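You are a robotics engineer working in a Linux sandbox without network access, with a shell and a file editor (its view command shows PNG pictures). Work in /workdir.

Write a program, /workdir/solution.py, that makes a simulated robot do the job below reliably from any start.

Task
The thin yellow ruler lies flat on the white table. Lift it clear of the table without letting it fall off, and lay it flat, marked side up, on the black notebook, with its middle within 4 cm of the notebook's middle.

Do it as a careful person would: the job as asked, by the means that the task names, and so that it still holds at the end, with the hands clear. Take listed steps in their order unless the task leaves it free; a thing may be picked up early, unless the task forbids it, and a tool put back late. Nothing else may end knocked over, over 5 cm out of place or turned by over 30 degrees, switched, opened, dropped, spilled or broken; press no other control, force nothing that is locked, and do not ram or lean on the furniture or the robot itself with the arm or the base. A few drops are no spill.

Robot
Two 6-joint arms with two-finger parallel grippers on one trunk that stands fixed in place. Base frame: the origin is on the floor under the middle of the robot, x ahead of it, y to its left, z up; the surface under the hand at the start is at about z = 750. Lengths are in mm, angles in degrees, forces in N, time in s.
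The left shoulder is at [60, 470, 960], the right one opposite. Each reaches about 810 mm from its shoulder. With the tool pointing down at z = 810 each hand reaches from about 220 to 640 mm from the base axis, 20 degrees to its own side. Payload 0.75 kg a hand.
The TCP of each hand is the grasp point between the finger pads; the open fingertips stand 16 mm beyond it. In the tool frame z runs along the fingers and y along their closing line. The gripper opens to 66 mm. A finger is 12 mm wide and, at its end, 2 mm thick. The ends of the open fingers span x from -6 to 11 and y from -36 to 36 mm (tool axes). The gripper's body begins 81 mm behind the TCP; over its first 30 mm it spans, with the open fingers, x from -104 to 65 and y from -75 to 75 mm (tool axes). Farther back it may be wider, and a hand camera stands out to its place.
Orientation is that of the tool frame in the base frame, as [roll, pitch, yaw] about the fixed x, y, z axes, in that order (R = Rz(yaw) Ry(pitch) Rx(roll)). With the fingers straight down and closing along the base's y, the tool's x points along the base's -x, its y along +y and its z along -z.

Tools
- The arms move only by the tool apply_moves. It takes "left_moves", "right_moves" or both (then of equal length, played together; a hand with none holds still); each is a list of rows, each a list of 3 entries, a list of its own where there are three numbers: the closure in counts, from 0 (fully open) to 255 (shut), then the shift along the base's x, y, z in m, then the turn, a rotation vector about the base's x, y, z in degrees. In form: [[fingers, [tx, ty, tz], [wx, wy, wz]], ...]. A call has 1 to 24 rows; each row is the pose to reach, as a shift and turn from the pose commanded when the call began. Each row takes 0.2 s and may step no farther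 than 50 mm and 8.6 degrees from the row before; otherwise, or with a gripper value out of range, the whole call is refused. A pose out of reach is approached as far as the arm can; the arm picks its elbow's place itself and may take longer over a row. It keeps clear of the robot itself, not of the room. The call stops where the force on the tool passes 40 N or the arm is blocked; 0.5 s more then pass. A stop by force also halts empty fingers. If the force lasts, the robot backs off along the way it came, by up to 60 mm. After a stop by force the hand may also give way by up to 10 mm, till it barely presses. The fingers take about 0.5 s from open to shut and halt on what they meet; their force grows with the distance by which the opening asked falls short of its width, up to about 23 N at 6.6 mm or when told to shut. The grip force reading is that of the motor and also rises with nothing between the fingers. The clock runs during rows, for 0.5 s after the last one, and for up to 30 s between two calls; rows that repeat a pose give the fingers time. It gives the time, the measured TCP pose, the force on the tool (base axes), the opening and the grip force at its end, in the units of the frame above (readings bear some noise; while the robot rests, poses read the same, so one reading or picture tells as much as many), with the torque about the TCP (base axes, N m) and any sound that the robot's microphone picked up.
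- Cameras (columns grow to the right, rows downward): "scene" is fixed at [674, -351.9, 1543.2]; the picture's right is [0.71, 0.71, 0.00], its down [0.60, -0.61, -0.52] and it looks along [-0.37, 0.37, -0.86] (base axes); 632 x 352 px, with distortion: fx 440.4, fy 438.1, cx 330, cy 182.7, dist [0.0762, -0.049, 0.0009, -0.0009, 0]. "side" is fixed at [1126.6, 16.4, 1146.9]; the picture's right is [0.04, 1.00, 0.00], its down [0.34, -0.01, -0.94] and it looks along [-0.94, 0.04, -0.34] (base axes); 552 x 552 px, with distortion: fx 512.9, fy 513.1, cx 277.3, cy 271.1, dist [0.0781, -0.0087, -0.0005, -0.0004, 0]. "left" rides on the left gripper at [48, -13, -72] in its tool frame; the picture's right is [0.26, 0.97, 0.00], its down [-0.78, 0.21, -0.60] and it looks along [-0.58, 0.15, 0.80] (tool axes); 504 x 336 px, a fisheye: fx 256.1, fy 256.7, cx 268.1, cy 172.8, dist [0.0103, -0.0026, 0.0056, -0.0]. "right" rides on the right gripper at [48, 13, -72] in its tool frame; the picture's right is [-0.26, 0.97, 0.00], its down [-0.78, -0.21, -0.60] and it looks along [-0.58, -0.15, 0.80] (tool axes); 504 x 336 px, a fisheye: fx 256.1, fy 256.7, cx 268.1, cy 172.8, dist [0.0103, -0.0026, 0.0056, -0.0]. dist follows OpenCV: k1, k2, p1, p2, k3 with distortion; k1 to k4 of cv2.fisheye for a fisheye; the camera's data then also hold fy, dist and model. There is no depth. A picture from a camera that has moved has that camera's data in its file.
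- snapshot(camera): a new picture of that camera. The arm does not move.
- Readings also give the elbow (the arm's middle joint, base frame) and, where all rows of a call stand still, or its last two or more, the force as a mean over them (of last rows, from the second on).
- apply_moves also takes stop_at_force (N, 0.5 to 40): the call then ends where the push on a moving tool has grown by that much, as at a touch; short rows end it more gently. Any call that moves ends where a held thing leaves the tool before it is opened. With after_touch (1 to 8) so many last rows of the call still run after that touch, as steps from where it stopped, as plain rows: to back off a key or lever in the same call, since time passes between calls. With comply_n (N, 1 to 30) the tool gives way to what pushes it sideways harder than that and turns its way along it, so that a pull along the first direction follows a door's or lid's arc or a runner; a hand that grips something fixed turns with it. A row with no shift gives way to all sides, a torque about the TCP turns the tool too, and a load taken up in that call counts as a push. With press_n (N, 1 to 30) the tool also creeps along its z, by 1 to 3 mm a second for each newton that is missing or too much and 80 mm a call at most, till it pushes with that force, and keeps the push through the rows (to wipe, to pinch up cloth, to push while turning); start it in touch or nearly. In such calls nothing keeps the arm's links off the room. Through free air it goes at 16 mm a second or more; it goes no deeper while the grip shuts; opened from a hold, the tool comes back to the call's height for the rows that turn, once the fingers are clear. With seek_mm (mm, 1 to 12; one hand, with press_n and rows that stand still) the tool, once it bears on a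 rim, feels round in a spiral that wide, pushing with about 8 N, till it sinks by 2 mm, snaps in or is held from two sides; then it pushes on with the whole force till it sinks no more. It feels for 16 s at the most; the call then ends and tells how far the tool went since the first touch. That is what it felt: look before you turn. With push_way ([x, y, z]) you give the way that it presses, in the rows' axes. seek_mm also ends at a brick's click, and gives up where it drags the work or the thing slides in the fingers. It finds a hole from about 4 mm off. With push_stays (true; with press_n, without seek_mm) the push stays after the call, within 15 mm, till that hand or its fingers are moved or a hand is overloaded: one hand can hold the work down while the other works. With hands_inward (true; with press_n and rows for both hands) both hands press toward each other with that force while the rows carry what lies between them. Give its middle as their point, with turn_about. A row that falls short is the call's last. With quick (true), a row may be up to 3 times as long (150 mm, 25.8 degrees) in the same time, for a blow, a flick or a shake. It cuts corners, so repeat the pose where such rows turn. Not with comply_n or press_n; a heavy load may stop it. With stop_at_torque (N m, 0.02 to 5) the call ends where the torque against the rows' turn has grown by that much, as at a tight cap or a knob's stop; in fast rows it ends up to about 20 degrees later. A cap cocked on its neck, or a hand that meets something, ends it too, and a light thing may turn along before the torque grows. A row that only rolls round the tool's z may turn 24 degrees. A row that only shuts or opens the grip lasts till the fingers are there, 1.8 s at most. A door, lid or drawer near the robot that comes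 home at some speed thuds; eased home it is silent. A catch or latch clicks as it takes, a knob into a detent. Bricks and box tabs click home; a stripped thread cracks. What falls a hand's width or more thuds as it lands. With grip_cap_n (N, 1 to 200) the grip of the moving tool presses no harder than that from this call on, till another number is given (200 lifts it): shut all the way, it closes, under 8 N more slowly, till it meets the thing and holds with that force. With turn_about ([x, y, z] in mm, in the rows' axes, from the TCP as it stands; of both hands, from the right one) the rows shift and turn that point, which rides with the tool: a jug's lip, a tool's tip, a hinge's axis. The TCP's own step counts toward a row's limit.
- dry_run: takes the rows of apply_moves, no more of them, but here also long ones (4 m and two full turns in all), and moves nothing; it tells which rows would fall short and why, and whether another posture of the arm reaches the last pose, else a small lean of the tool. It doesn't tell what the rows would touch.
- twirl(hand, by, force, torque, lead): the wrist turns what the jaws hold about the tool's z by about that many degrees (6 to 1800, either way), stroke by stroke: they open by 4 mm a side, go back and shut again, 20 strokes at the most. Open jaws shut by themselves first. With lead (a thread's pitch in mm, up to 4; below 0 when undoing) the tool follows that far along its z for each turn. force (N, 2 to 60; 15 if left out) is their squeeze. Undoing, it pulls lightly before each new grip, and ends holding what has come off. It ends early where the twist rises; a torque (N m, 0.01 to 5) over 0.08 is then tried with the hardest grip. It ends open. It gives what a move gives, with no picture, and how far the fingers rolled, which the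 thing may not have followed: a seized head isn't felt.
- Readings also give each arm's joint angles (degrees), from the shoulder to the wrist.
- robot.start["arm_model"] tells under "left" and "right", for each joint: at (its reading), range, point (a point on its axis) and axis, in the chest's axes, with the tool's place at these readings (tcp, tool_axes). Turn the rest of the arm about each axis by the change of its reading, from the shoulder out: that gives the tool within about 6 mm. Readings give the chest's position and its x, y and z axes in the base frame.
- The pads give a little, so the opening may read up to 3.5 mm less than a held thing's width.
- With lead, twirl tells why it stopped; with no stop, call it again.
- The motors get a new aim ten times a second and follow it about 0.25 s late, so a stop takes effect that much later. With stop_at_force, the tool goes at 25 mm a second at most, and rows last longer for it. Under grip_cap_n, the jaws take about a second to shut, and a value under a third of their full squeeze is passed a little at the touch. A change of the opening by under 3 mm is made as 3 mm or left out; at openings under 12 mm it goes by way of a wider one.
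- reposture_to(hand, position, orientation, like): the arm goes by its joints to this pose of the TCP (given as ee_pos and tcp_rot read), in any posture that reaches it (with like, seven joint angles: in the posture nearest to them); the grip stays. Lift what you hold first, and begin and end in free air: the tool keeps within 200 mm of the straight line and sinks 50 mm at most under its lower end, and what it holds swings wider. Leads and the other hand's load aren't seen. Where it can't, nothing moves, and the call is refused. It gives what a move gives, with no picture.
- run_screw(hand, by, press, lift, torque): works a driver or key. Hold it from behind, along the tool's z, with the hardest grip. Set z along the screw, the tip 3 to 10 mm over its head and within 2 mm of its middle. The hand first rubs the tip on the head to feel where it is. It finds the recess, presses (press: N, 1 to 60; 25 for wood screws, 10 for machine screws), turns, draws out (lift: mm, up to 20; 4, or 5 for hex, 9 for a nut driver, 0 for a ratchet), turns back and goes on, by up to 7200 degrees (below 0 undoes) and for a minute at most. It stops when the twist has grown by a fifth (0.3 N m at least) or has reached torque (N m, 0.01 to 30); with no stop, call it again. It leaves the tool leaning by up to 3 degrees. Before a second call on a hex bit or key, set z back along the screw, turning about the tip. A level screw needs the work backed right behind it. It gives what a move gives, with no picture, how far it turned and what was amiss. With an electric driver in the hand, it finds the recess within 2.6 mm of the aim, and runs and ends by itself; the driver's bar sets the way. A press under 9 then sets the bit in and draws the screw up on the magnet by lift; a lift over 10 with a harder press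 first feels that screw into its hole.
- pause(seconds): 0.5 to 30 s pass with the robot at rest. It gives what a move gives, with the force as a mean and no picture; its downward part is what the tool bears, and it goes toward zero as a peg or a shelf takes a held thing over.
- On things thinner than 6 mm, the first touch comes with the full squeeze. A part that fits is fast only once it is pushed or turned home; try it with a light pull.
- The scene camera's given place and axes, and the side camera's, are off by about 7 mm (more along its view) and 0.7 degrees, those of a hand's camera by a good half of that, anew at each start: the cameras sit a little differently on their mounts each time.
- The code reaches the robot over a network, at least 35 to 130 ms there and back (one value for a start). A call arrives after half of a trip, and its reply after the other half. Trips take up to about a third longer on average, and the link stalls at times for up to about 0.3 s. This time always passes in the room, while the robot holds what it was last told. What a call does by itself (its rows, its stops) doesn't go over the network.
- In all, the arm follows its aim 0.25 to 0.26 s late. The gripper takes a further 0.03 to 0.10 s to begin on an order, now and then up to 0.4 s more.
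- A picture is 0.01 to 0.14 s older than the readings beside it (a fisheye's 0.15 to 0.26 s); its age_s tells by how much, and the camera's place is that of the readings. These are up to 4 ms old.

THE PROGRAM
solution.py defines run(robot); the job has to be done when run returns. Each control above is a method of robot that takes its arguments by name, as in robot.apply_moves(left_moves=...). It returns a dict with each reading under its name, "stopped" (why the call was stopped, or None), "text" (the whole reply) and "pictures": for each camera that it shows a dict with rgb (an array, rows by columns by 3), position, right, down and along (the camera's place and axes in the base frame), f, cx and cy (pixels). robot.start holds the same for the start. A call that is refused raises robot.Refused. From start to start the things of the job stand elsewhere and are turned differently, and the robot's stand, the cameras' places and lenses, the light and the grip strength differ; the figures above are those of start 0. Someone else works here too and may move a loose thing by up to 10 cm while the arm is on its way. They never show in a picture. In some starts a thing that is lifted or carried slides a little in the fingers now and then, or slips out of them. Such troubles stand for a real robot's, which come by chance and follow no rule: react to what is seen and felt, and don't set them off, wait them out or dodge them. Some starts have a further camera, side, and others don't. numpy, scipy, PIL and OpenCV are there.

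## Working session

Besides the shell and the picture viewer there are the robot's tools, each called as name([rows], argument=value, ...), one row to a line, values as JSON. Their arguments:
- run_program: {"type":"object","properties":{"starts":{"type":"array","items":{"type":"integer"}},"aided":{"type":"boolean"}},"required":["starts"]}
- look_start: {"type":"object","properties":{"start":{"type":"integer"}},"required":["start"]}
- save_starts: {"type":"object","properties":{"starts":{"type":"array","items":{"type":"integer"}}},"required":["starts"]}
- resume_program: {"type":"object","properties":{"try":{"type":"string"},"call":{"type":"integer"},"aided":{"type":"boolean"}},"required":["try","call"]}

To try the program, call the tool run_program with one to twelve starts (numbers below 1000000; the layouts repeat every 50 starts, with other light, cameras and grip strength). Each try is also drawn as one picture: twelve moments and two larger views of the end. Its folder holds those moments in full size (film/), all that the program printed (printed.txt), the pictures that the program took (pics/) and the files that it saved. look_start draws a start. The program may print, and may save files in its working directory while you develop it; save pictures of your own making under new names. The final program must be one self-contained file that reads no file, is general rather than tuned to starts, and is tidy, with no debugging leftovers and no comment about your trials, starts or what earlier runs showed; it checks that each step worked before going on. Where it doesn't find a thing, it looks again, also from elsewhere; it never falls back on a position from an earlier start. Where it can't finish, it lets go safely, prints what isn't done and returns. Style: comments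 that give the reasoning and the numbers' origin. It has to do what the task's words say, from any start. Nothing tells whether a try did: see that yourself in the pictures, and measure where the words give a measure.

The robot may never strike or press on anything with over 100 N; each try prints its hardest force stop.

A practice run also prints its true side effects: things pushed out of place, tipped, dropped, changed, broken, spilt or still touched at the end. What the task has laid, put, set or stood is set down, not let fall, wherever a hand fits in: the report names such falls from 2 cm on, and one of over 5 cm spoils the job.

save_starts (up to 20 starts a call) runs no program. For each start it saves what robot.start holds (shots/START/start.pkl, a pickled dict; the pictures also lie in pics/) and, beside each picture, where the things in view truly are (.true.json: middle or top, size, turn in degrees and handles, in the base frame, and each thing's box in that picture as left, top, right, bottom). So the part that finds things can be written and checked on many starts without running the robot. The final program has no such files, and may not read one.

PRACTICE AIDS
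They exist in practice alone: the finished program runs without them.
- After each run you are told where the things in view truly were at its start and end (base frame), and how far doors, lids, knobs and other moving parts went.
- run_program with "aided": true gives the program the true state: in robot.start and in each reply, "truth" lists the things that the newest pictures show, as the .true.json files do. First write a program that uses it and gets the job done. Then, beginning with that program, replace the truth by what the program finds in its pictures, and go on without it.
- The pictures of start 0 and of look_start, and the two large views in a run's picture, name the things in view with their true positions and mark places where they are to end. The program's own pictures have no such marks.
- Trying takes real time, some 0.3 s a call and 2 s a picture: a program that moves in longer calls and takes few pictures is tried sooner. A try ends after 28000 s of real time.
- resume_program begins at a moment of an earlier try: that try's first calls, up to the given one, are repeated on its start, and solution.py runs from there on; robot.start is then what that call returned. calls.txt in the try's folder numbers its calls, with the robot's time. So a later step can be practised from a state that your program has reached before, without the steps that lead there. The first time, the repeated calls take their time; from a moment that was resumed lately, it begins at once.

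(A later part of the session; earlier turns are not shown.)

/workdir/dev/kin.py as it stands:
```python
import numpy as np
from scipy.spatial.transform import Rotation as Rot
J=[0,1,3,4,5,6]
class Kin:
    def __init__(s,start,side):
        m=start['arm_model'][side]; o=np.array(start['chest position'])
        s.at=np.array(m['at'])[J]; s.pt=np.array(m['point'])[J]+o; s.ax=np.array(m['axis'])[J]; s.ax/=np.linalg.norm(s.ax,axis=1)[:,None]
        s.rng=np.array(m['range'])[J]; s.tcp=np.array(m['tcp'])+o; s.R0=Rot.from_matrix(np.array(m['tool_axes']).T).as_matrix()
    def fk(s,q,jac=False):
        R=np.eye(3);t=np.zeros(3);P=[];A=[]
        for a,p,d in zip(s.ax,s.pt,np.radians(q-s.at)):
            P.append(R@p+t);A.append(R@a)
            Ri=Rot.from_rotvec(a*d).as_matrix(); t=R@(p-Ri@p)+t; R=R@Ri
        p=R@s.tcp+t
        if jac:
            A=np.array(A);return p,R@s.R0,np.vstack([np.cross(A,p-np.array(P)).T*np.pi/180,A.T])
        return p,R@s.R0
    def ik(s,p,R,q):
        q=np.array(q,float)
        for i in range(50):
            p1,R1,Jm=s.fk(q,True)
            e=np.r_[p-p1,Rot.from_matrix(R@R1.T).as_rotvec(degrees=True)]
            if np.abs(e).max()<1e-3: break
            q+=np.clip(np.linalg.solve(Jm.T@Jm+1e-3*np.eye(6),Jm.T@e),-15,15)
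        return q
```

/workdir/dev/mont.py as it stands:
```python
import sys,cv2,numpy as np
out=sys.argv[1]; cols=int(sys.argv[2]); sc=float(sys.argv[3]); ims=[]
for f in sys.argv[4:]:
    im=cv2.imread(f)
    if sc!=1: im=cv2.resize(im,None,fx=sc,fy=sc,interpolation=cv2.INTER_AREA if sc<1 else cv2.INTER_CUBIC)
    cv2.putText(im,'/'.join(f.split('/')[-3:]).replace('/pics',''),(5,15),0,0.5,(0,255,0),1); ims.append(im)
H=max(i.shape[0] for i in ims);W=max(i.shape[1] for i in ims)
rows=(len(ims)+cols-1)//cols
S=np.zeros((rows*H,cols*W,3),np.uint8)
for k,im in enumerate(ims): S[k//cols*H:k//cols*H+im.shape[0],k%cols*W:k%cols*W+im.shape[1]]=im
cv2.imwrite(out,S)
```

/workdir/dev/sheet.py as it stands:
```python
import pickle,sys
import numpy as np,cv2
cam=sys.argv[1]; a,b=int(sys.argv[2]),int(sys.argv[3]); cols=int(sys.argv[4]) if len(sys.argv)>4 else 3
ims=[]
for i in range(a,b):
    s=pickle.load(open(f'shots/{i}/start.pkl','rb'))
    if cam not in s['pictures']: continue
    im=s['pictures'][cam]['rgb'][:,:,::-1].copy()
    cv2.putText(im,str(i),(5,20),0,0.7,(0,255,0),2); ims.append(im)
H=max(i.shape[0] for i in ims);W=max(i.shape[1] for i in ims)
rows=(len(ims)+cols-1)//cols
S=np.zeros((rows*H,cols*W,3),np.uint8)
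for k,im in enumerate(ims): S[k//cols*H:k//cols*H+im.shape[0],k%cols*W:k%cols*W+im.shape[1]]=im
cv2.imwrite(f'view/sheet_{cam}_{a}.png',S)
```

```bash
cd /workdir
ls runs/005_start6/pics | grep png | head -30 | tr '\n' ' '; python3 dev/mont.py view/a.png 4 0.95 $(ls runs/005_start6/pics/*left.png | tail -8) $(ls runs/005_start20/pics/*right.png | tail -8)
```

```text
000_left.png 000_right.png 000_scene.png 000_side.png 003_left.png 004_right.png 008_left.png 009_right.png 017_left.png 019_right.png 027_left.png 028_right.png 037_left.png 038_right.png 046_left.png 048_right.png 056_left.png 057_right.png 066_left.png 067_right.png 075_left.png 076_right.png 
```

View /workdir/view/a.png

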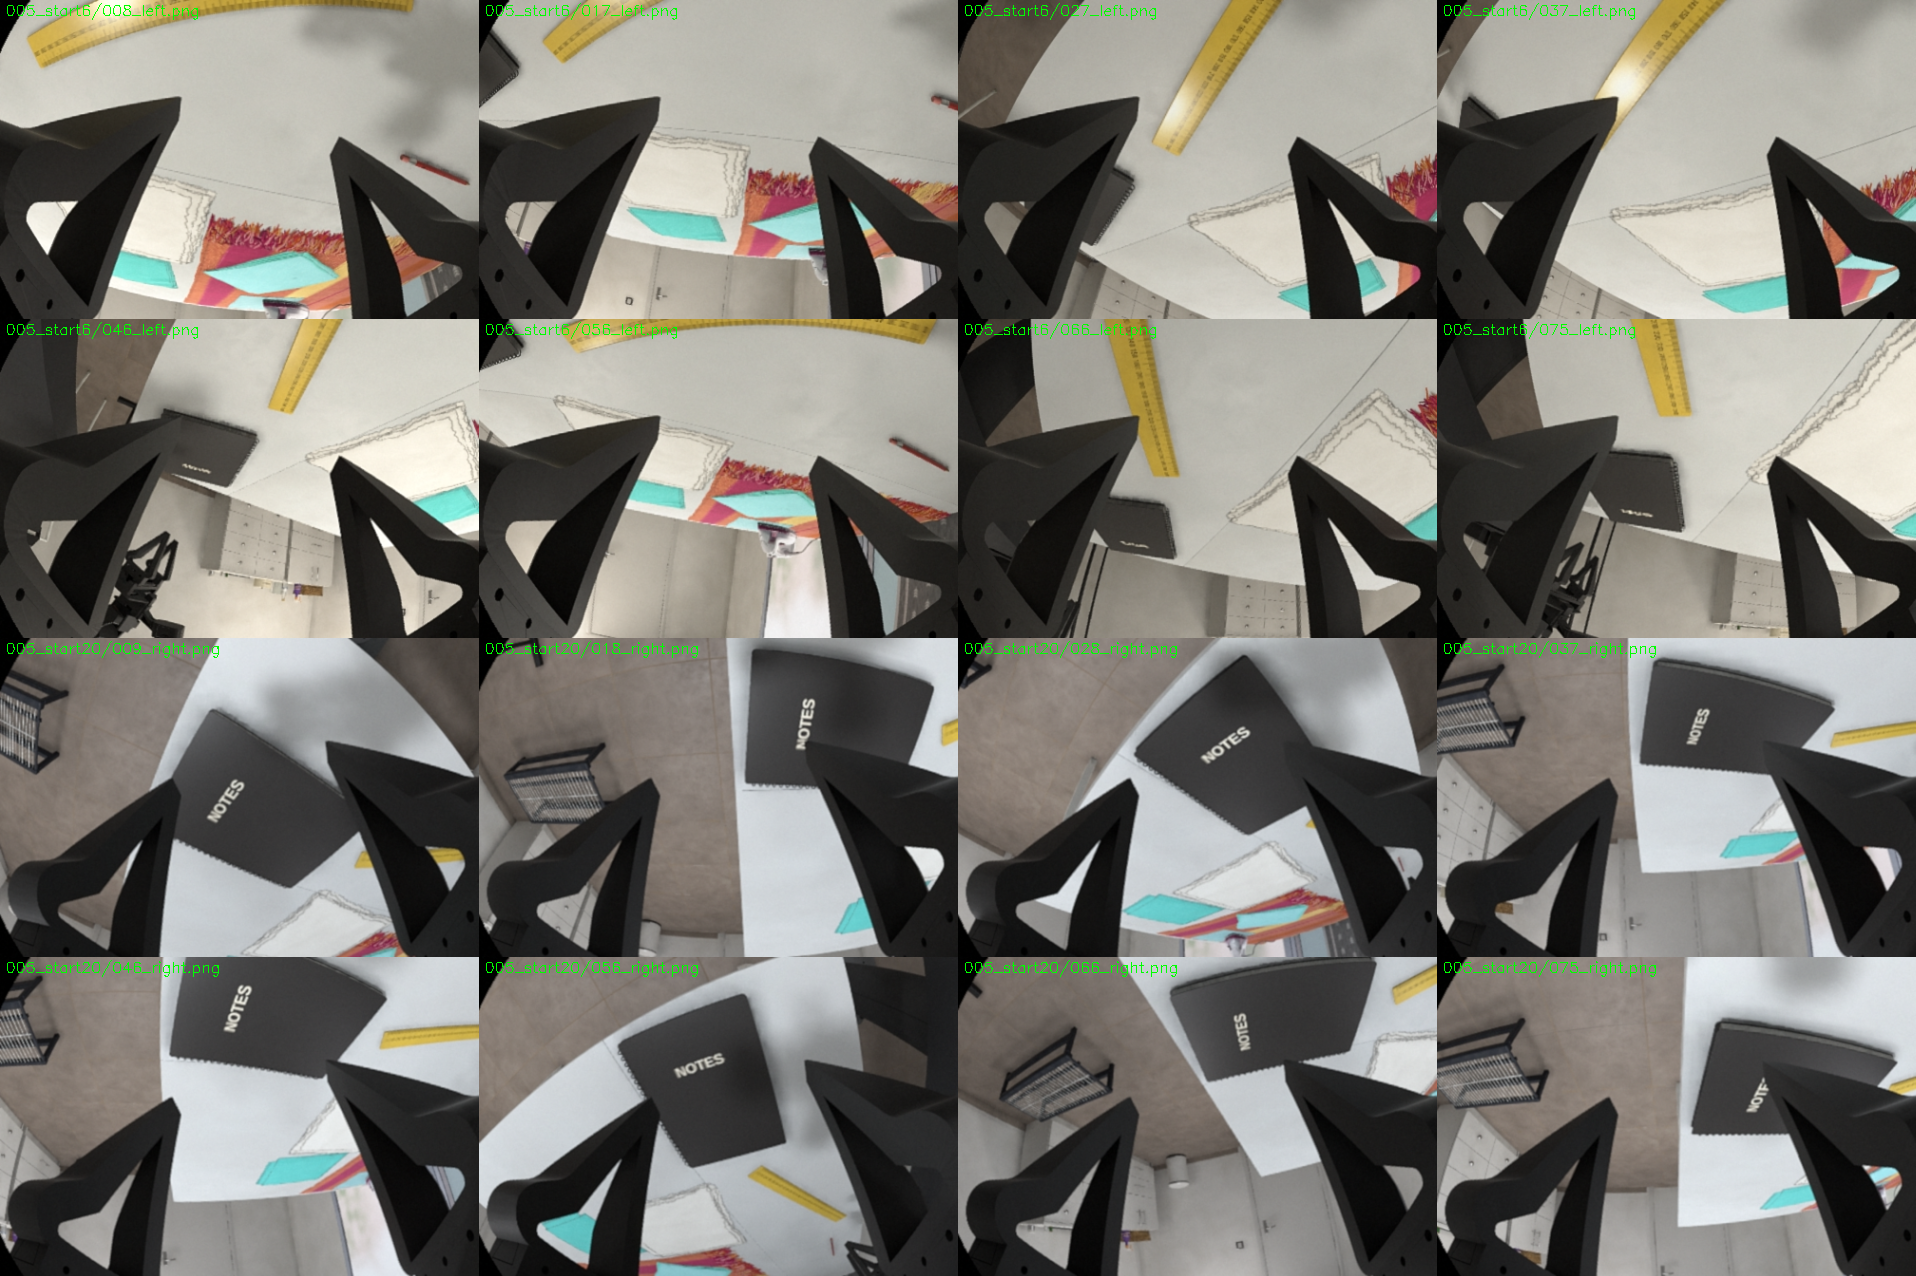

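```bash
cd /workdir; cat > dev/cam.py <<'E'
import numpy as np, cv2, pickle, json, glob
class Cam:
    def __init__(s,pic):
        s.rgb=pic['rgb']; s.pos=np.array(pic['position'],float)
        U,_,V=np.linalg.svd(np.column_stack([pic['right'],pic['down'],pic['along']])); s.R=U@V
        s.f=np.array([pic['f'],pic.get('fy',pic['f'])]); s.c=np.array([pic['cx'],pic['cy']]); s.k=np.array(pic.get('dist',[0]*5),float); s.fish=pic.get('model')=='fisheye'
    def px(s,P):
        v=(np.asarray(P,float)-s.pos)@s.R; x,y,z=v[...,0],v[...,1],v[...,2]; k=s.k
        if s.fish:
            r=np.hypot(x,y)+1e-9; t=np.arctan2(r,z); t2=t*t
            g=t*(1+t2*(k[0]+t2*(k[1]+t2*(k[2]+t2*k[3]))))/r; u,w=x*g,y*g
        else:
            z=np.maximum(z,1e-3); x=x/z;y=y/z; r2=np.minimum(x*x+y*y,1.5); g=1+r2*(k[0]+r2*(k[1]+r2*k[4]))
            u=x*g+2*k[2]*x*y+k[3]*(r2+2*x*x); w=y*g+k[2]*(r2+2*y*y)+2*k[3]*x*y
        return np.stack([u,w],-1)*s.f+s.c
    def top(s,z=750,x=(150,850),y=(-450,650),res=2):
        X,Y=np.meshgrid(np.arange(x[1],x[0],-res),np.arange(y[1],y[0],-res),indexing='ij')
        uv=s.px(np.stack([X,Y,np.full(X.shape,z)],-1)).astype(np.float32)
        return cv2.remap(s.rgb,uv[...,0],uv[...,1],cv2.INTER_LINEAR)
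def load(i):
    s=pickle.load(open(f'/workdir/shots/{i}/start.pkl','rb')); th={}
    for f in glob.glob(f'/workdir/shots/{i}/pics/*.true.json'):
        for t in json.load(open(f))['things']: th[t['name']]=t
    return s,th
def corners(t,z):
    a=np.radians(t['yaw']);u=np.array([np.cos(a),np.sin(a),0])*t['size'][0]/2;v=np.array([-np.sin(a),np.cos(a),0])*t['size'][1]/2
    c=np.array([*t['centre'][:2],z]); return np.array([c+u+v,c+u-v,c-u-v,c-u+v])
E
cat > dev/v1.py <<'E'
import sys; sys.path.insert(0,'dev')
from cam import *
rows=[]
for i in map(int,sys.argv[1:]):
    s,th=load(i); row=[]
    for c in('scene','side','left','right'):
        im=Cam(s['pictures'][c]).top(z=753,res=2.4)[:,:,::-1].copy()
        for n in('ruler','notebook'):
            P=corners(th[n],0); cv2.polylines(im,[np.int32(np.c_[(650-P[:,1])/2.4,(850-P[:,0])/2.4]*8)],True,(255,0,255),1,cv2.LINE_AA,3)
        cv2.putText(im,f'{i} {c}',(5,15),0,0.5,(0,255,0),1); row.append(im)
    rows.append(np.hstack(row))
cv2.imwrite('view/a.png',np.vstack(rows))
E
python3 dev/v1.py 1 3 8 18 22
```

```text
(no output)
```

View /workdir/view/a.png

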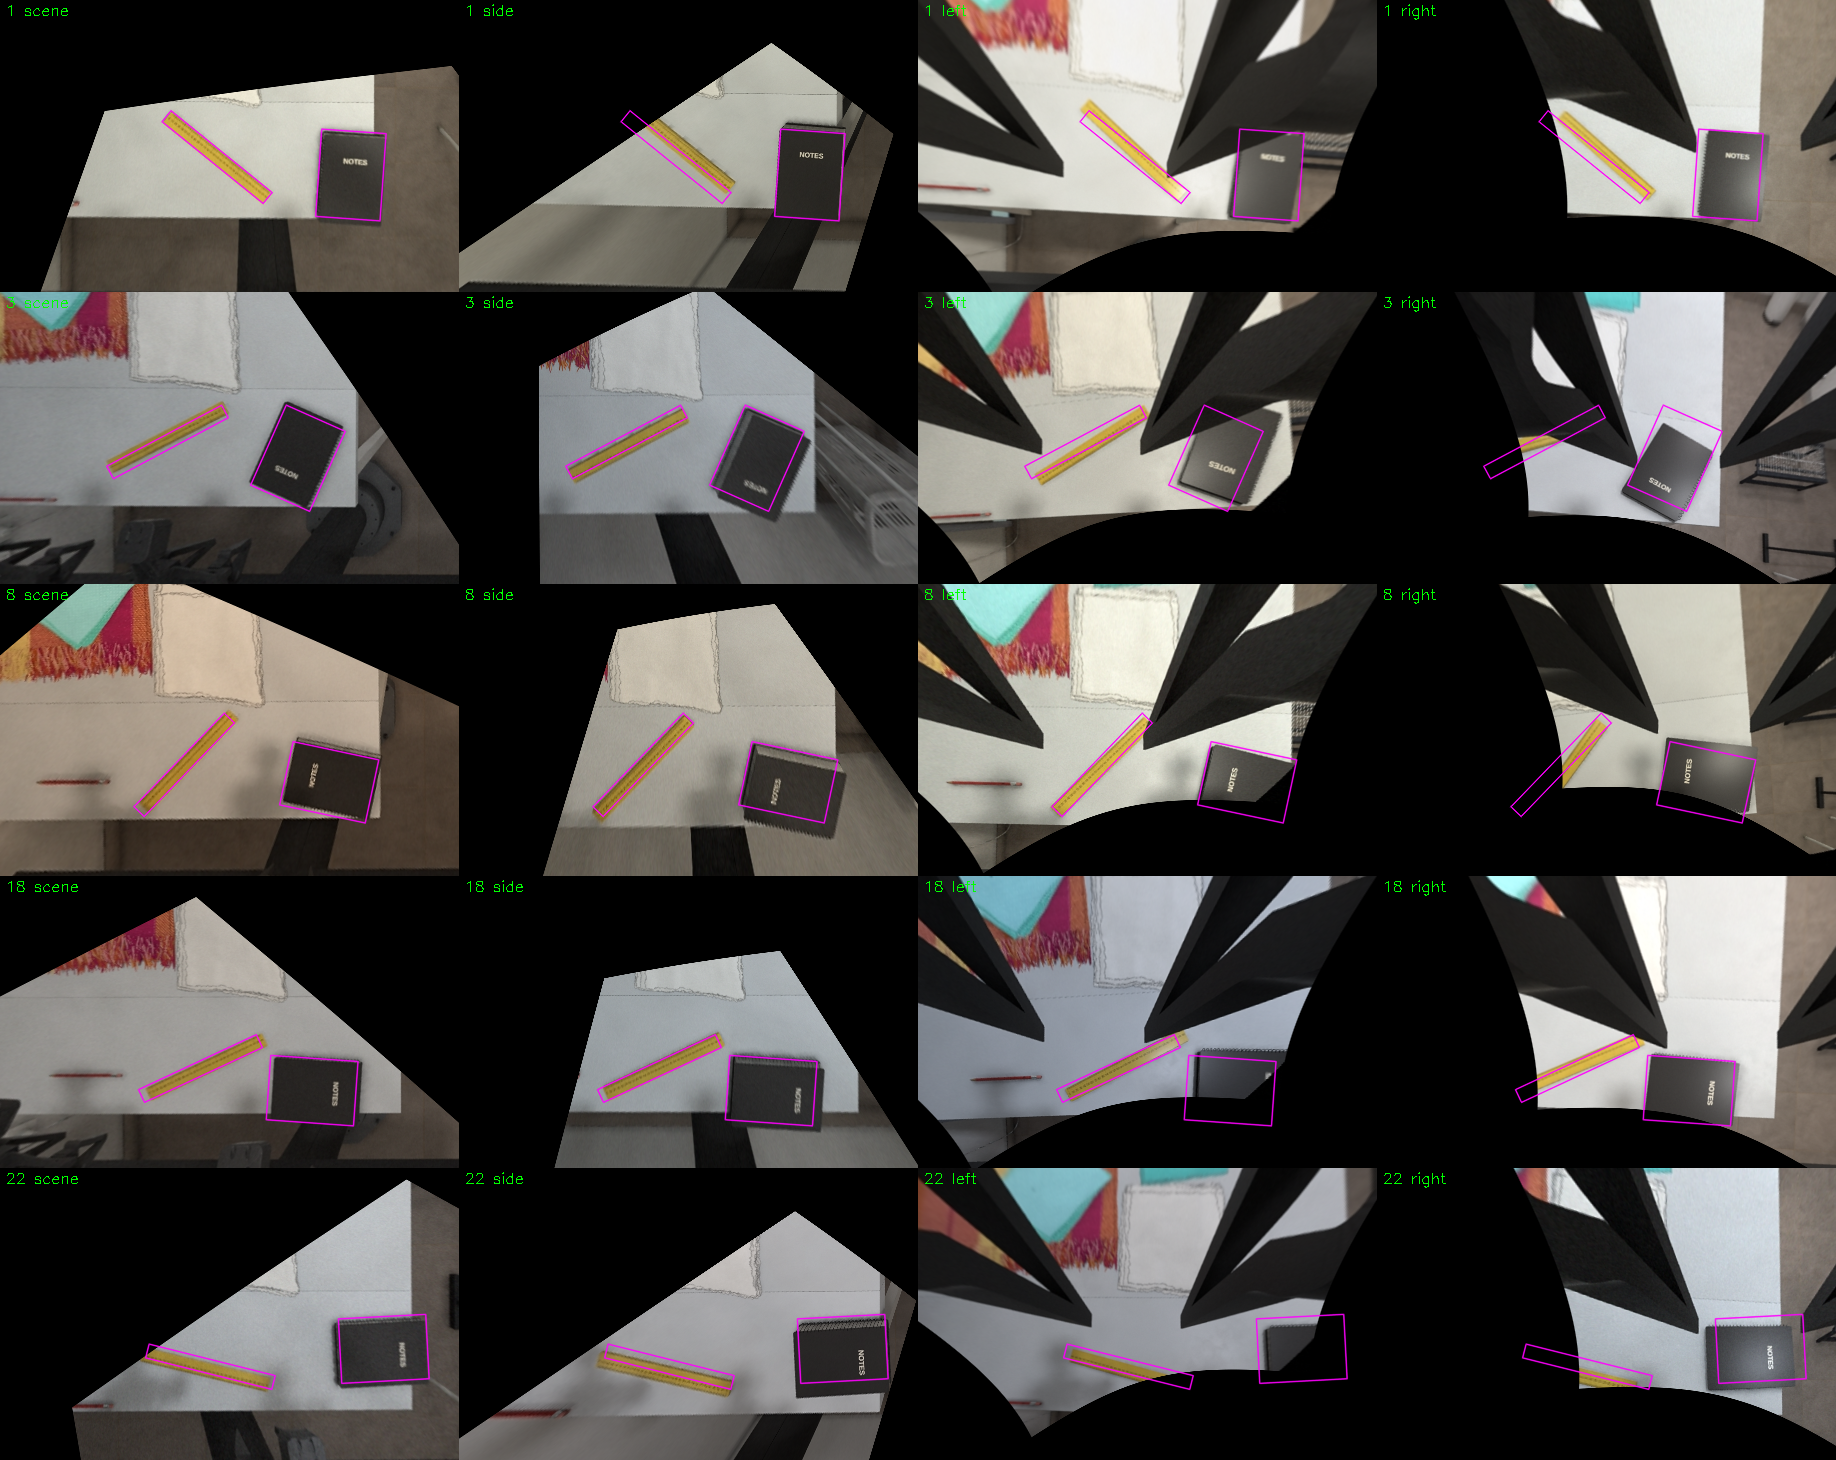

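```bash
cd /workdir; cat > dev/core.py <<'E'
import numpy as np
import cv2
from scipy import ndimage
from scipy.optimize import least_squares
from scipy.spatial.transform import Rotation

TABLE_Z = 750.0
RULER = (312.0, 34.0, 2.6)
BOOK = (210.0, 155.0, 13.0)
UP = np.array([0.0, 0.0, 1.0])


def turn(rotvec):
    return Rotation.from_rotvec(rotvec, degrees=True).as_matrix()


def turn_between(a, b):
    return Rotation.from_matrix(b @ a.T).as_rotvec(degrees=True)


def way(heading):
    a = np.radians(heading)
    return np.array([np.cos(a), np.sin(a), 0.0])


def wrap(angle, period=360.0):
    return (angle + period / 2) % period - period / 2


def tool_axes(heading, lean=0.0):
    return turn([0, 0, heading]) @ turn([0, -lean, 0]) @ np.diag([-1.0, 1.0, -1.0])


class View:
    def __init__(self, picture):
        self.rgb = np.asarray(picture["rgb"], np.float32)
        self.place = np.array(picture["position"], float)
        axes = np.column_stack([picture["right"], picture["down"], picture["along"]])
        self.axes = Rotation.from_matrix(axes).as_matrix()
        self.focal = np.array([picture["f"], picture.get("fy", picture["f"])])
        self.centre = np.array([picture["cx"], picture["cy"]])
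        self.dist = np.r_[picture.get("dist", []), np.zeros(5)]
        self.fisheye = picture.get("model") == "fisheye"

    def pixels(self, points):
        x, y, z = np.moveaxis((points - self.place) @ self.axes, -1, 0)
        k = self.dist
        if self.fisheye:
            r = np.hypot(x, y) + 1e-9
            t = np.arctan2(r, z)
            gain = t * np.polyval([k[3], k[2], k[1], k[0], 1], t * t) / r
            u, v = x * gain, y * gain
        else:
            x, y = x / np.maximum(z, 1), y / np.maximum(z, 1)
            r2 = np.minimum(x * x + y * y, 1.5)
            gain = np.polyval([k[4], k[1], k[0], 1], r2)
            u = x * gain + 2 * k[2] * x * y + k[3] * (r2 + 2 * x * x)
            v = y * gain + 2 * k[3] * x * y + k[2] * (r2 + 2 * y * y)
        return np.stack([u, v], -1) * self.focal + self.centre

    def inside(self, uv, border=2):
        h, w = self.rgb.shape[:2]
        return (uv >= border).all(-1) & (uv <= [w - 1 - border, h - 1 - border]).all(-1)


def sample(image, uv):
    return ndimage.map_coordinates(image, [uv[..., 1], uv[..., 0]], order=1, mode="nearest")


def yellowness(rgb):
    return np.minimum(rgb[..., 0], 1.15 * rgb[..., 1]) - rgb[..., 2]


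def box_axes(pose):
    """pose: x, y, z of the top's middle, yaw, tilt about base x, tilt about base y."""
    return turn([pose[4], pose[5], 0]) @ turn([0, 0, pose[3]])


def outline(size, counts, skip):
    """Points round a box's top, in its own frame, with their outward normals and side numbers."""
    points, normals, sides = [], [], []
    for side, (axis, sign) in enumerate([(0, 1), (0, -1), (1, 1), (1, -1)]):
        half = size[1 - axis] / 2 - skip
        p = np.zeros((counts[axis], 3))
        p[:, axis] = sign * size[axis] / 2
        p[:, 1 - axis] = np.linspace(-half, half, counts[axis])
        points.append(p)
        normals.append(np.tile(sign * np.eye(3)[axis], (len(p), 1)))
        sides.append(np.full(len(p), side))
    return np.vstack(points), np.vstack(normals), np.concatenate(sides)


def fit_box(view, image, size, pose, prior, sigma, reaches, contrast, counts, skip=3.0, dbg=None):
    local, normals, sides = outline(size, counts, skip)
    tangents = np.cross(UP, normals)
    pose = np.array(pose, float)
    for reach in reaches:
        axes = box_axes(pose)
        facing = ((view.place - pose[:3] - local @ axes.T) * (normals @ axes.T)).sum(1) > 0
        rim = local - np.outer(facing, UP) * size[2]

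        def project(p, shift=0.0):
            return view.pixels(p[:3] + (rim + shift) @ box_axes(p).T)

        uv = project(pose)
        along = project(pose, tangents) - uv
        out = along[:, ::-1] * [1, -1] / np.linalg.norm(along, axis=1, keepdims=True)
        out *= np.sign(((project(pose, normals) - uv) * out).sum(1, keepdims=True))
        steps = np.arange(-reach - 2, reach + 2.1, 0.5)
        line = uv[:, None] + steps[:, None] * out[:, None]
        fall = -ndimage.gaussian_filter1d(sample(image, line), 2.0, axis=1, order=1, mode="nearest")
        fall[~view.inside(line)] = 0
        k = fall[:, 4:-4].argmax(1) + 4
        rows = np.arange(len(k))
        a, b, c = fall[rows, k - 1], fall[rows, k], fall[rows, k + 1]
        good = (b > contrast) & (b >= a) & (b >= c) & (a > 0) & (c > 0)
        edge = uv + out * (steps[k] + 0.25 * (a - c) / np.minimum(a - 2 * b + c, -1e-6))[:, None]
        noise = max(0.3, reach / 6)

        def residuals(p):
            miss = ((project(p) - edge) * out).sum(1)[good] / noise
            return np.r_[np.sign(miss) * np.sqrt(np.log1p(miss ** 2)), (p - prior) / sigma]

        fit = least_squares(residuals, pose, x_scale=[1, 1, 1, .3, .3, .3], max_nfev=15, diff_step=None)
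        pose = fit.x
    miss = ((project(pose) - edge) * out).sum(1)
    on = good & (np.abs(miss) < 1.0)
    spread = np.sqrt(np.diag(np.linalg.inv(fit.jac.T @ fit.jac)))
    if dbg is not None:
        dbg.update(edge=edge, good=good, on=on, miss=miss, uv=project(pose), cov=np.linalg.inv(fit.jac.T @ fit.jac))
    return pose, np.array([on[sides == s].mean() for s in range(4)]), spread


def plan_view(view, z, origin, shape, step):
    i, j = np.indices(shape)
    points = np.stack([origin[0] + i * step, origin[1] + j * step, np.full(shape, z)], -1)
    uv = view.pixels(points).astype(np.float32)
    return cv2.remap(view.rgb, uv[..., 0], uv[..., 1], cv2.INTER_LINEAR), view.inside(uv), points


def rough_ruler(view, near):
    """axis of the yellow strip nearest to `near` (pose)"""
    step = 2.0
    top, seen, points = plan_view(view, near[2], near[:2] - 260, (260, 260), step)
    mask = seen & (yellowness(top) > 0.3 * top[..., 0]) & (top[..., 1] > 0.68 * top[..., 0]) & (top[..., 0] > 50)
    labels, n = ndimage.label(ndimage.binary_opening(ndimage.binary_closing(mask, iterations=2), iterations=2))
    best = None
    for k in range(1, n + 1):
        p = points[labels == k][:, :2]
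        if len(p) < 300:
            continue
        d = np.linalg.norm(p - near[:2], axis=1).min()
        if best is None or d < best[0]:
            best = d, p
    if best is None:
        return None
    p = best[1]
    u = np.linalg.svd(p - p.mean(0), full_matrices=False)[2][0]
    if u @ way(near[3])[:2] < 0:
        u = -u
    s = (p - p.mean(0)) @ u
    return p.mean(0), u, s.min(), s.max()


JOINTS = [0, 1, 3, 4, 5, 6]
DEAD_BAND = np.array([0.2, 1.0, 0.6, 0.3, 0.3, 0.3])


class Arm:
    def __init__(self, robot, side):
        self.robot, self.side = robot, side
        self.reading = robot.start
        model = robot.start["arm_model"][side]
        chest = np.array(robot.start["chest position"])
        self.home = np.array(model["at"])[JOINTS]
        self.limits = np.array(model["range"])[JOINTS]
        self.pivots = np.array(model["point"])[JOINTS] + chest
        axes = np.array(model["axis"])[JOINTS]
        self.hinges = axes / np.linalg.norm(axes, axis=1, keepdims=True)
        self.home_tcp = np.array(model["tcp"]) + chest
        self.home_axes = Rotation.from_matrix(np.array(model["tool_axes"]).T).as_matrix()
        self.slack = np.zeros(6)
        self.closure = 0

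    def read(self, name):
        return self.reading[f"{self.side}_{name}"]

    @property
    def tcp(self):
        return np.array(self.read("ee_pos"), float)

    @property
    def axes(self):
        return Rotation.from_euler("xyz", self.read("tcp_rot"), degrees=True).as_matrix()

    @property
    def joints(self):
        return self.solve(self.tcp, self.axes, np.array(self.read("joint angles"))[JOINTS])

    def forward(self, q):
        axes, shift, pivots, hinges = np.eye(3), np.zeros(3), [], []
        for step, pivot, hinge in zip(turn(self.hinges * (q - self.home)[:, None]), self.pivots, self.hinges):
            pivots.append(axes @ pivot + shift)
            hinges.append(axes @ hinge)
            shift = shift + axes @ (pivot - step @ pivot)
            axes = axes @ step
        tcp = axes @ self.home_tcp + shift
        jacobian = np.vstack([np.radians(np.cross(hinges, tcp - np.array(pivots))).T, np.array(hinges).T])
        return tcp, axes @ self.home_axes, jacobian

    def solve(self, tcp, axes, q):
        for _ in range(40):
            p, a, jacobian = self.forward(q)
            error = np.r_[tcp - p, turn_between(a, axes)]
            if np.abs(error).max() < 0.01:
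                return q
            step = np.linalg.solve(jacobian.T @ jacobian + 1e-3 * np.eye(6), jacobian.T @ error)
            q = q + step * min(1, 20 / np.abs(step).max())
        return None

    def play(self, path, pressing=False, **options):
        """path: joint angles, one set a row"""
        q = self.joints
        tcp0, axes0, _ = self.forward(q + self.slack)
        rows, slack = [], self.slack
        for q_next in path:
            if not pressing:
                slack = np.clip(slack + 4 * (q_next - q), -DEAD_BAND, DEAD_BAND)
            q = q_next
            tcp, axes, _ = self.forward(q + slack)
            rows.append([self.closure, ((tcp - tcp0) / 1000).tolist(), turn_between(axes0, axes).tolist()])
        self.reading = self.robot.apply_moves(**{f"{self.side}_moves": rows}, **options)
        self.slack = q + slack - self.joints
        if not pressing:
            self.slack = np.clip(self.slack, -DEAD_BAND, DEAD_BAND)
        return self.reading["stopped"]

    def move(self, tcp, axes, step=20.0, settle=1, **options):
        while True:
            tcp0, axes0, q = self.tcp, self.axes, self.joints
            rot = turn_between(axes0, axes)
            n = int(max(np.linalg.norm(tcp - tcp0) / step, np.linalg.norm(rot) / 4.5)) + 1
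            path = []
            for t in np.arange(1, min(n, 20) + 1) / n:
                q = self.solve(tcp0 + t * (tcp - tcp0), turn(t * rot) @ axes0, q)
                path.append(q)
            stopped = self.play(path + [q] * settle, **options)
            if stopped or n <= 20:
                return stopped
E
cat > dev/t_fit.py <<'E'
import sys,json; sys.path.insert(0,'dev')
from core import *
np.set_printoptions(precision=2,suppress=True,linewidth=200)
def loadpic(f):
    p=json.load(open(f.replace('.png','.json'))); p['rgb']=cv2.imread(f)[:,:,::-1].copy(); return p
def hand_fit(v,near,dbg=None):
    r=rough_ruler(v,near)
    m,u,a,b=r
    fwd=1 if v.axes[:2,2]@u>0 else -1
    c=m+u*(b-156 if fwd>0 else a+156)
    p0=np.array([*c,near[2],np.degrees(np.arctan2(u[1],u[0])),0,0])
    return fit_box(v,yellowness(v.rgb),RULER,p0,p0,np.array([30,30,10,8,5,5.]),(10,5,2.5,2),2.5,(20,100),dbg=dbg)
if __name__=='__main__':
  ims=[]
  for f in ['004','007','023']:
    v=View(loadpic(f'runs/004_start0/pics/{f}_left.png'));d={}
    import time;t=time.time()
    print(*hand_fit(v,np.array([464,230,753,77,0,0.]),d),time.time()-t, np.median(np.abs(d['miss'][d['good']])))
    im=cv2.resize(v.rgb.astype(np.uint8)[:,:,::-1],None,fx=3,fy=3,interpolation=cv2.INTER_CUBIC)
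    for e,g,o in zip(d['edge'],d['good'],d['on']):
        if g: cv2.circle(im,tuple(np.int32((e+.5)*3-.5)),1,(0,255,0) if o else (0,0,255),-1)
    ims.append(im[:,450:1050])
  cv2.imwrite('view/a.png',np.hstack(ims))
E
python3 dev/t_fit.py
```

```text
[466.76 233.9  752.64  78.37   0.21  -1.02] [0.   1.   0.66 0.69] [0.14 0.65 0.28 0.03 0.26 0.69] 0.028944730758666992 0.05581226629209627
[463.87 233.61 752.98  78.24   0.11  -1.12] [0.   1.   0.64 0.67] [0.12 0.54 0.14 0.02 0.16 0.54] 0.029476165771484375 0.06933419424988937
[463.46 233.6  753.93  78.26   0.08  -1.18] [0.   1.   0.64 0.67] [0.11 0.5  0.09 0.02 0.12 0.46] 0.029561281204223633 0.07949809114743428
```

View /workdir/view/a.png

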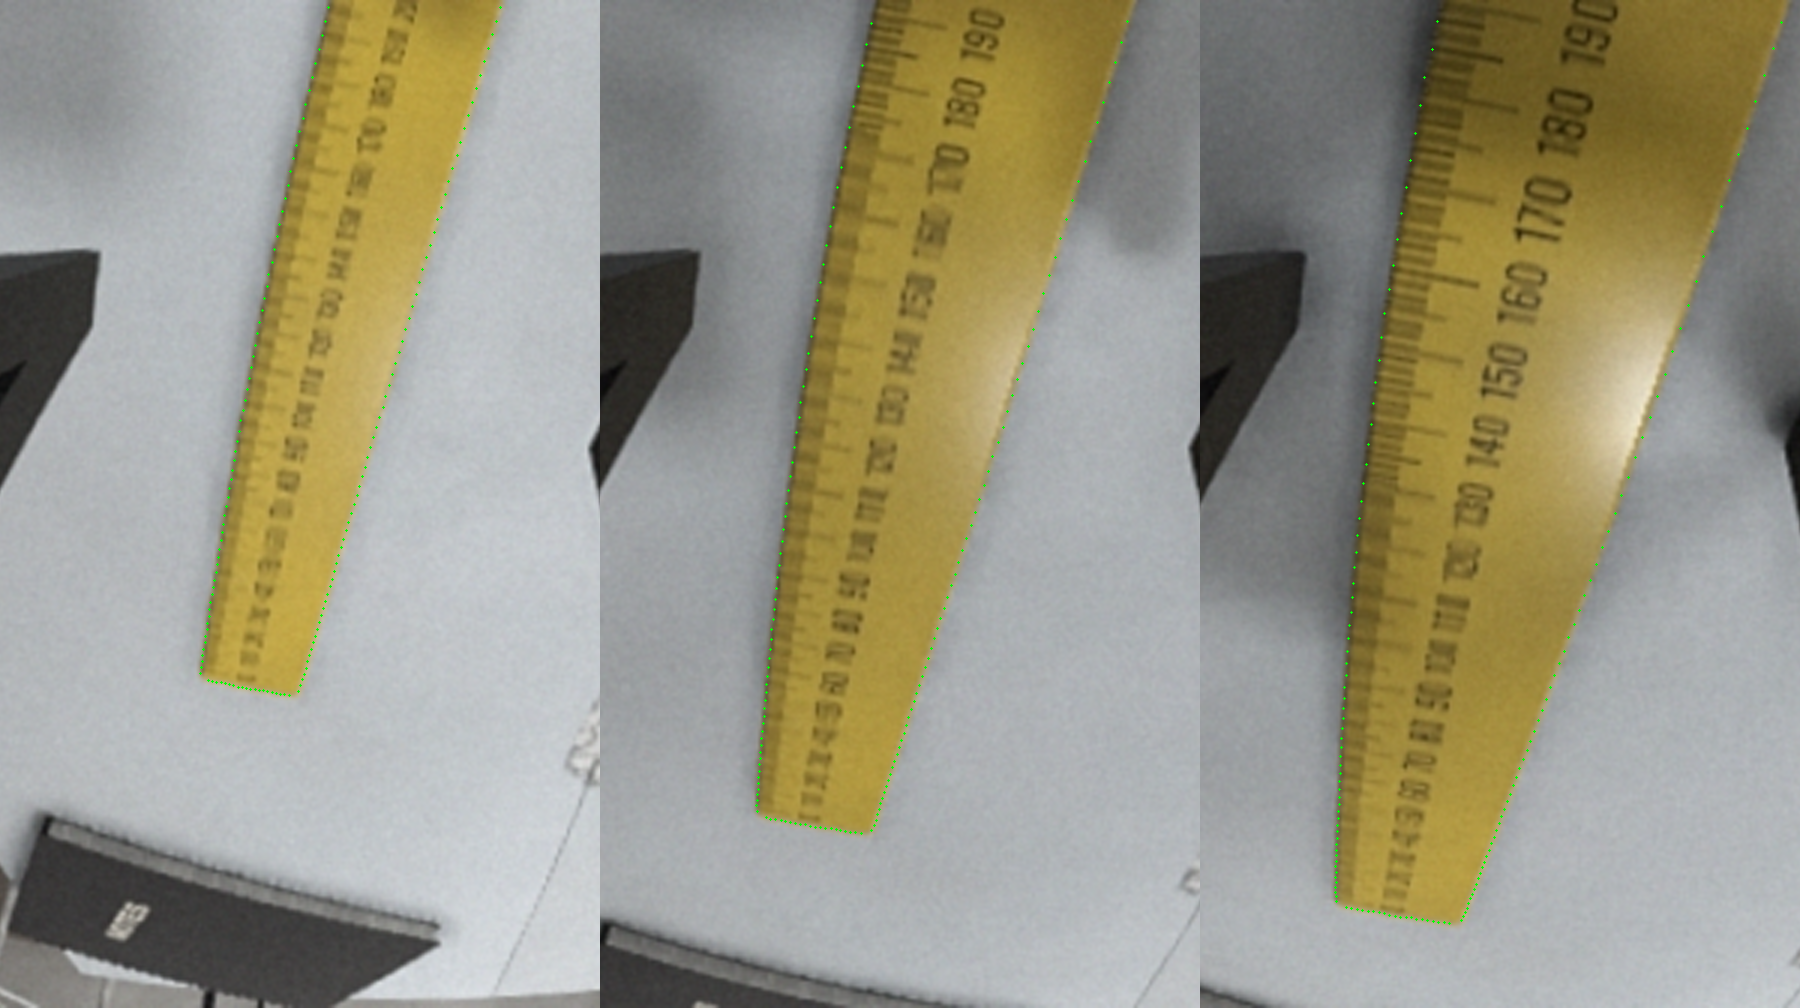

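```bash
cd /workdir; cat > dev/exp_common.py <<'E'

import pickle
np.set_printoptions(precision=1,suppress=True,linewidth=200)
def truth(robot,name='ruler',cam='scene'):
    r=robot.snapshot(camera=cam)
    for t in r['truth']:
        if t['name']==name: return t
def tstr(t): return 'none' if t is None else f"{t['centre']} yaw {t['yaw']} tilt {t['tilt']} z {t['foot_top_z']}"
def hand_fit(arm,near):
    r=arm.robot.snapshot(camera=arm.side); arm.reading={**arm.reading,**{k:v for k,v in r.items() if k.startswith(arm.side)}}
    v=View(r['pictures'][arm.side])
    m,u,a,b=rough_ruler(v,near)
    fwd=1 if v.axes[:2,2]@u>0 else -1
    c=m+u*(b-156 if fwd>0 else a+156)
    p0=np.array([*c,near[2],np.degrees(np.arctan2(u[1],u[0])),0,0])
    return fit_box(v,yellowness(v.rgb),RULER,p0,p0,np.array([30,30,10,8,5,5.]),(10,5,2.5,2),2.5,(20,100))
def tip_offset(lean): return np.array([2.5+6*np.tanh(lean/5),0,16])
def preload(arm):
    q=arm.joints
    return arm.forward(q+np.clip(arm.slack,-DEAD_BAND,DEAD_BAND))[0][2]-arm.forward(q+arm.slack)[0][2]
def press(arm,depth,gap):
    d=gap+depth
    for i in range(6):
        q=arm.joints; a=arm.axes; p=arm.tcp
        n=int(d/5)+1
        path=[arm.solve(p-UP*d*(k+1)/n,a,q) for k in range(n)]
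        arm.play(path+[path[-1]],pressing=True)
        pl=preload(arm)
        if pl>depth-2: break
        d=max(depth-pl,3)
    return pl
def pick(arm,near,heading,lean,off,depth=8,roll=0,say=print):
    near=np.array(near,float); near[3]=heading
    A=tool_axes(heading,lean); tip=tip_offset(lean)
    arm.move(near[:3]-off*way(heading)+UP*70-A@tip,A)
    for h in (30,10,None):
        pose,on,sp=hand_fit(arm,near)
        C=turn([pose[4],pose[5],0]); tcp=arm.tcp
        c=tcp+C.T@(pose[:3]-tcp); near[:3]=pose[:3]; near[3]=pose[3]
        A=tool_axes(pose[3],lean)
        err=turn_between(arm.axes,C@A)
        gap=(tcp+C.T@arm.axes@tip)[2]-(c[2]-RULER[2])
        if h is None: break
        arm.move(c-off*way(pose[3])+UP*h-A@tip,C@turn(way(pose[3])*roll)@A)
    pl=press(arm,depth,gap)
    pose2,on,sp=hand_fit(arm,near); A2=box_axes(pose2); err2=turn_between(arm.axes,A2@tool_axes(0,lean))
    say(f'  fit {pose} rollerr {err@way(pose[3]):.1f}->{err2@way(pose[3]):.1f} gap {gap:.1f} went {tcp[2]-arm.tcp[2]:.1f} preload {pl:.1f} tcpz {arm.tcp[2]} F {arm.read("contact_force")}')
    arm.closure=255
    arm.play([arm.joints]*3,pressing=True)
    return C
E
cat > dev/e3.py <<'E'
def run(robot):
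    L=Arm(robot,'left')
    t=[t for t in robot.start['truth'] if t['name']=='ruler'][0]
    for lean,off in [(0,0),(0,50),(0,100),(15,0),(30,0),(30,50),(40,0),(40,80)]:
        c=np.array(t['centre'],float); c[2]=753
        rad=np.degrees(np.arctan2(c[1]-470,c[0]-60))
        heading=rad+wrap(t['yaw']-rad,180)
        print('lean',lean,'off',off,'heading',heading)
        pick(L,[*c,heading,0,0],heading,lean,off)
        p,A=L.tcp,L.axes; w=L.read('gripper_width')
        L.move(p+UP*35,A,step=10)
        t1=truth(robot,cam='left'); print('  width',w,L.read('gripper_width'),'err',L.tcp-p-UP*35,turn_between(A,L.axes),tstr(t1))
        L.move(p+UP*35+[0,-60,0],turn([0,0,25])@A); L.move(p+UP*35,A); L.reading=robot.pause(seconds=3)
        t1=truth(robot,cam='left'); print('  width',L.read('gripper_width'),'err',L.tcp-p-UP*35,turn_between(A,L.axes),tstr(t1))
        L.move(p+UP*8,A,step=10); press(L,4,8)
        L.closure=0; L.play([L.joints]*3,pressing=True)
        L.move(L.tcp+UP*70,L.axes)
        t=truth(robot,cam='left'); print('  put',tstr(t))
E
cat dev/core.py dev/exp_common.py dev/e3.py > solution.py
```

```text
(no output)
```

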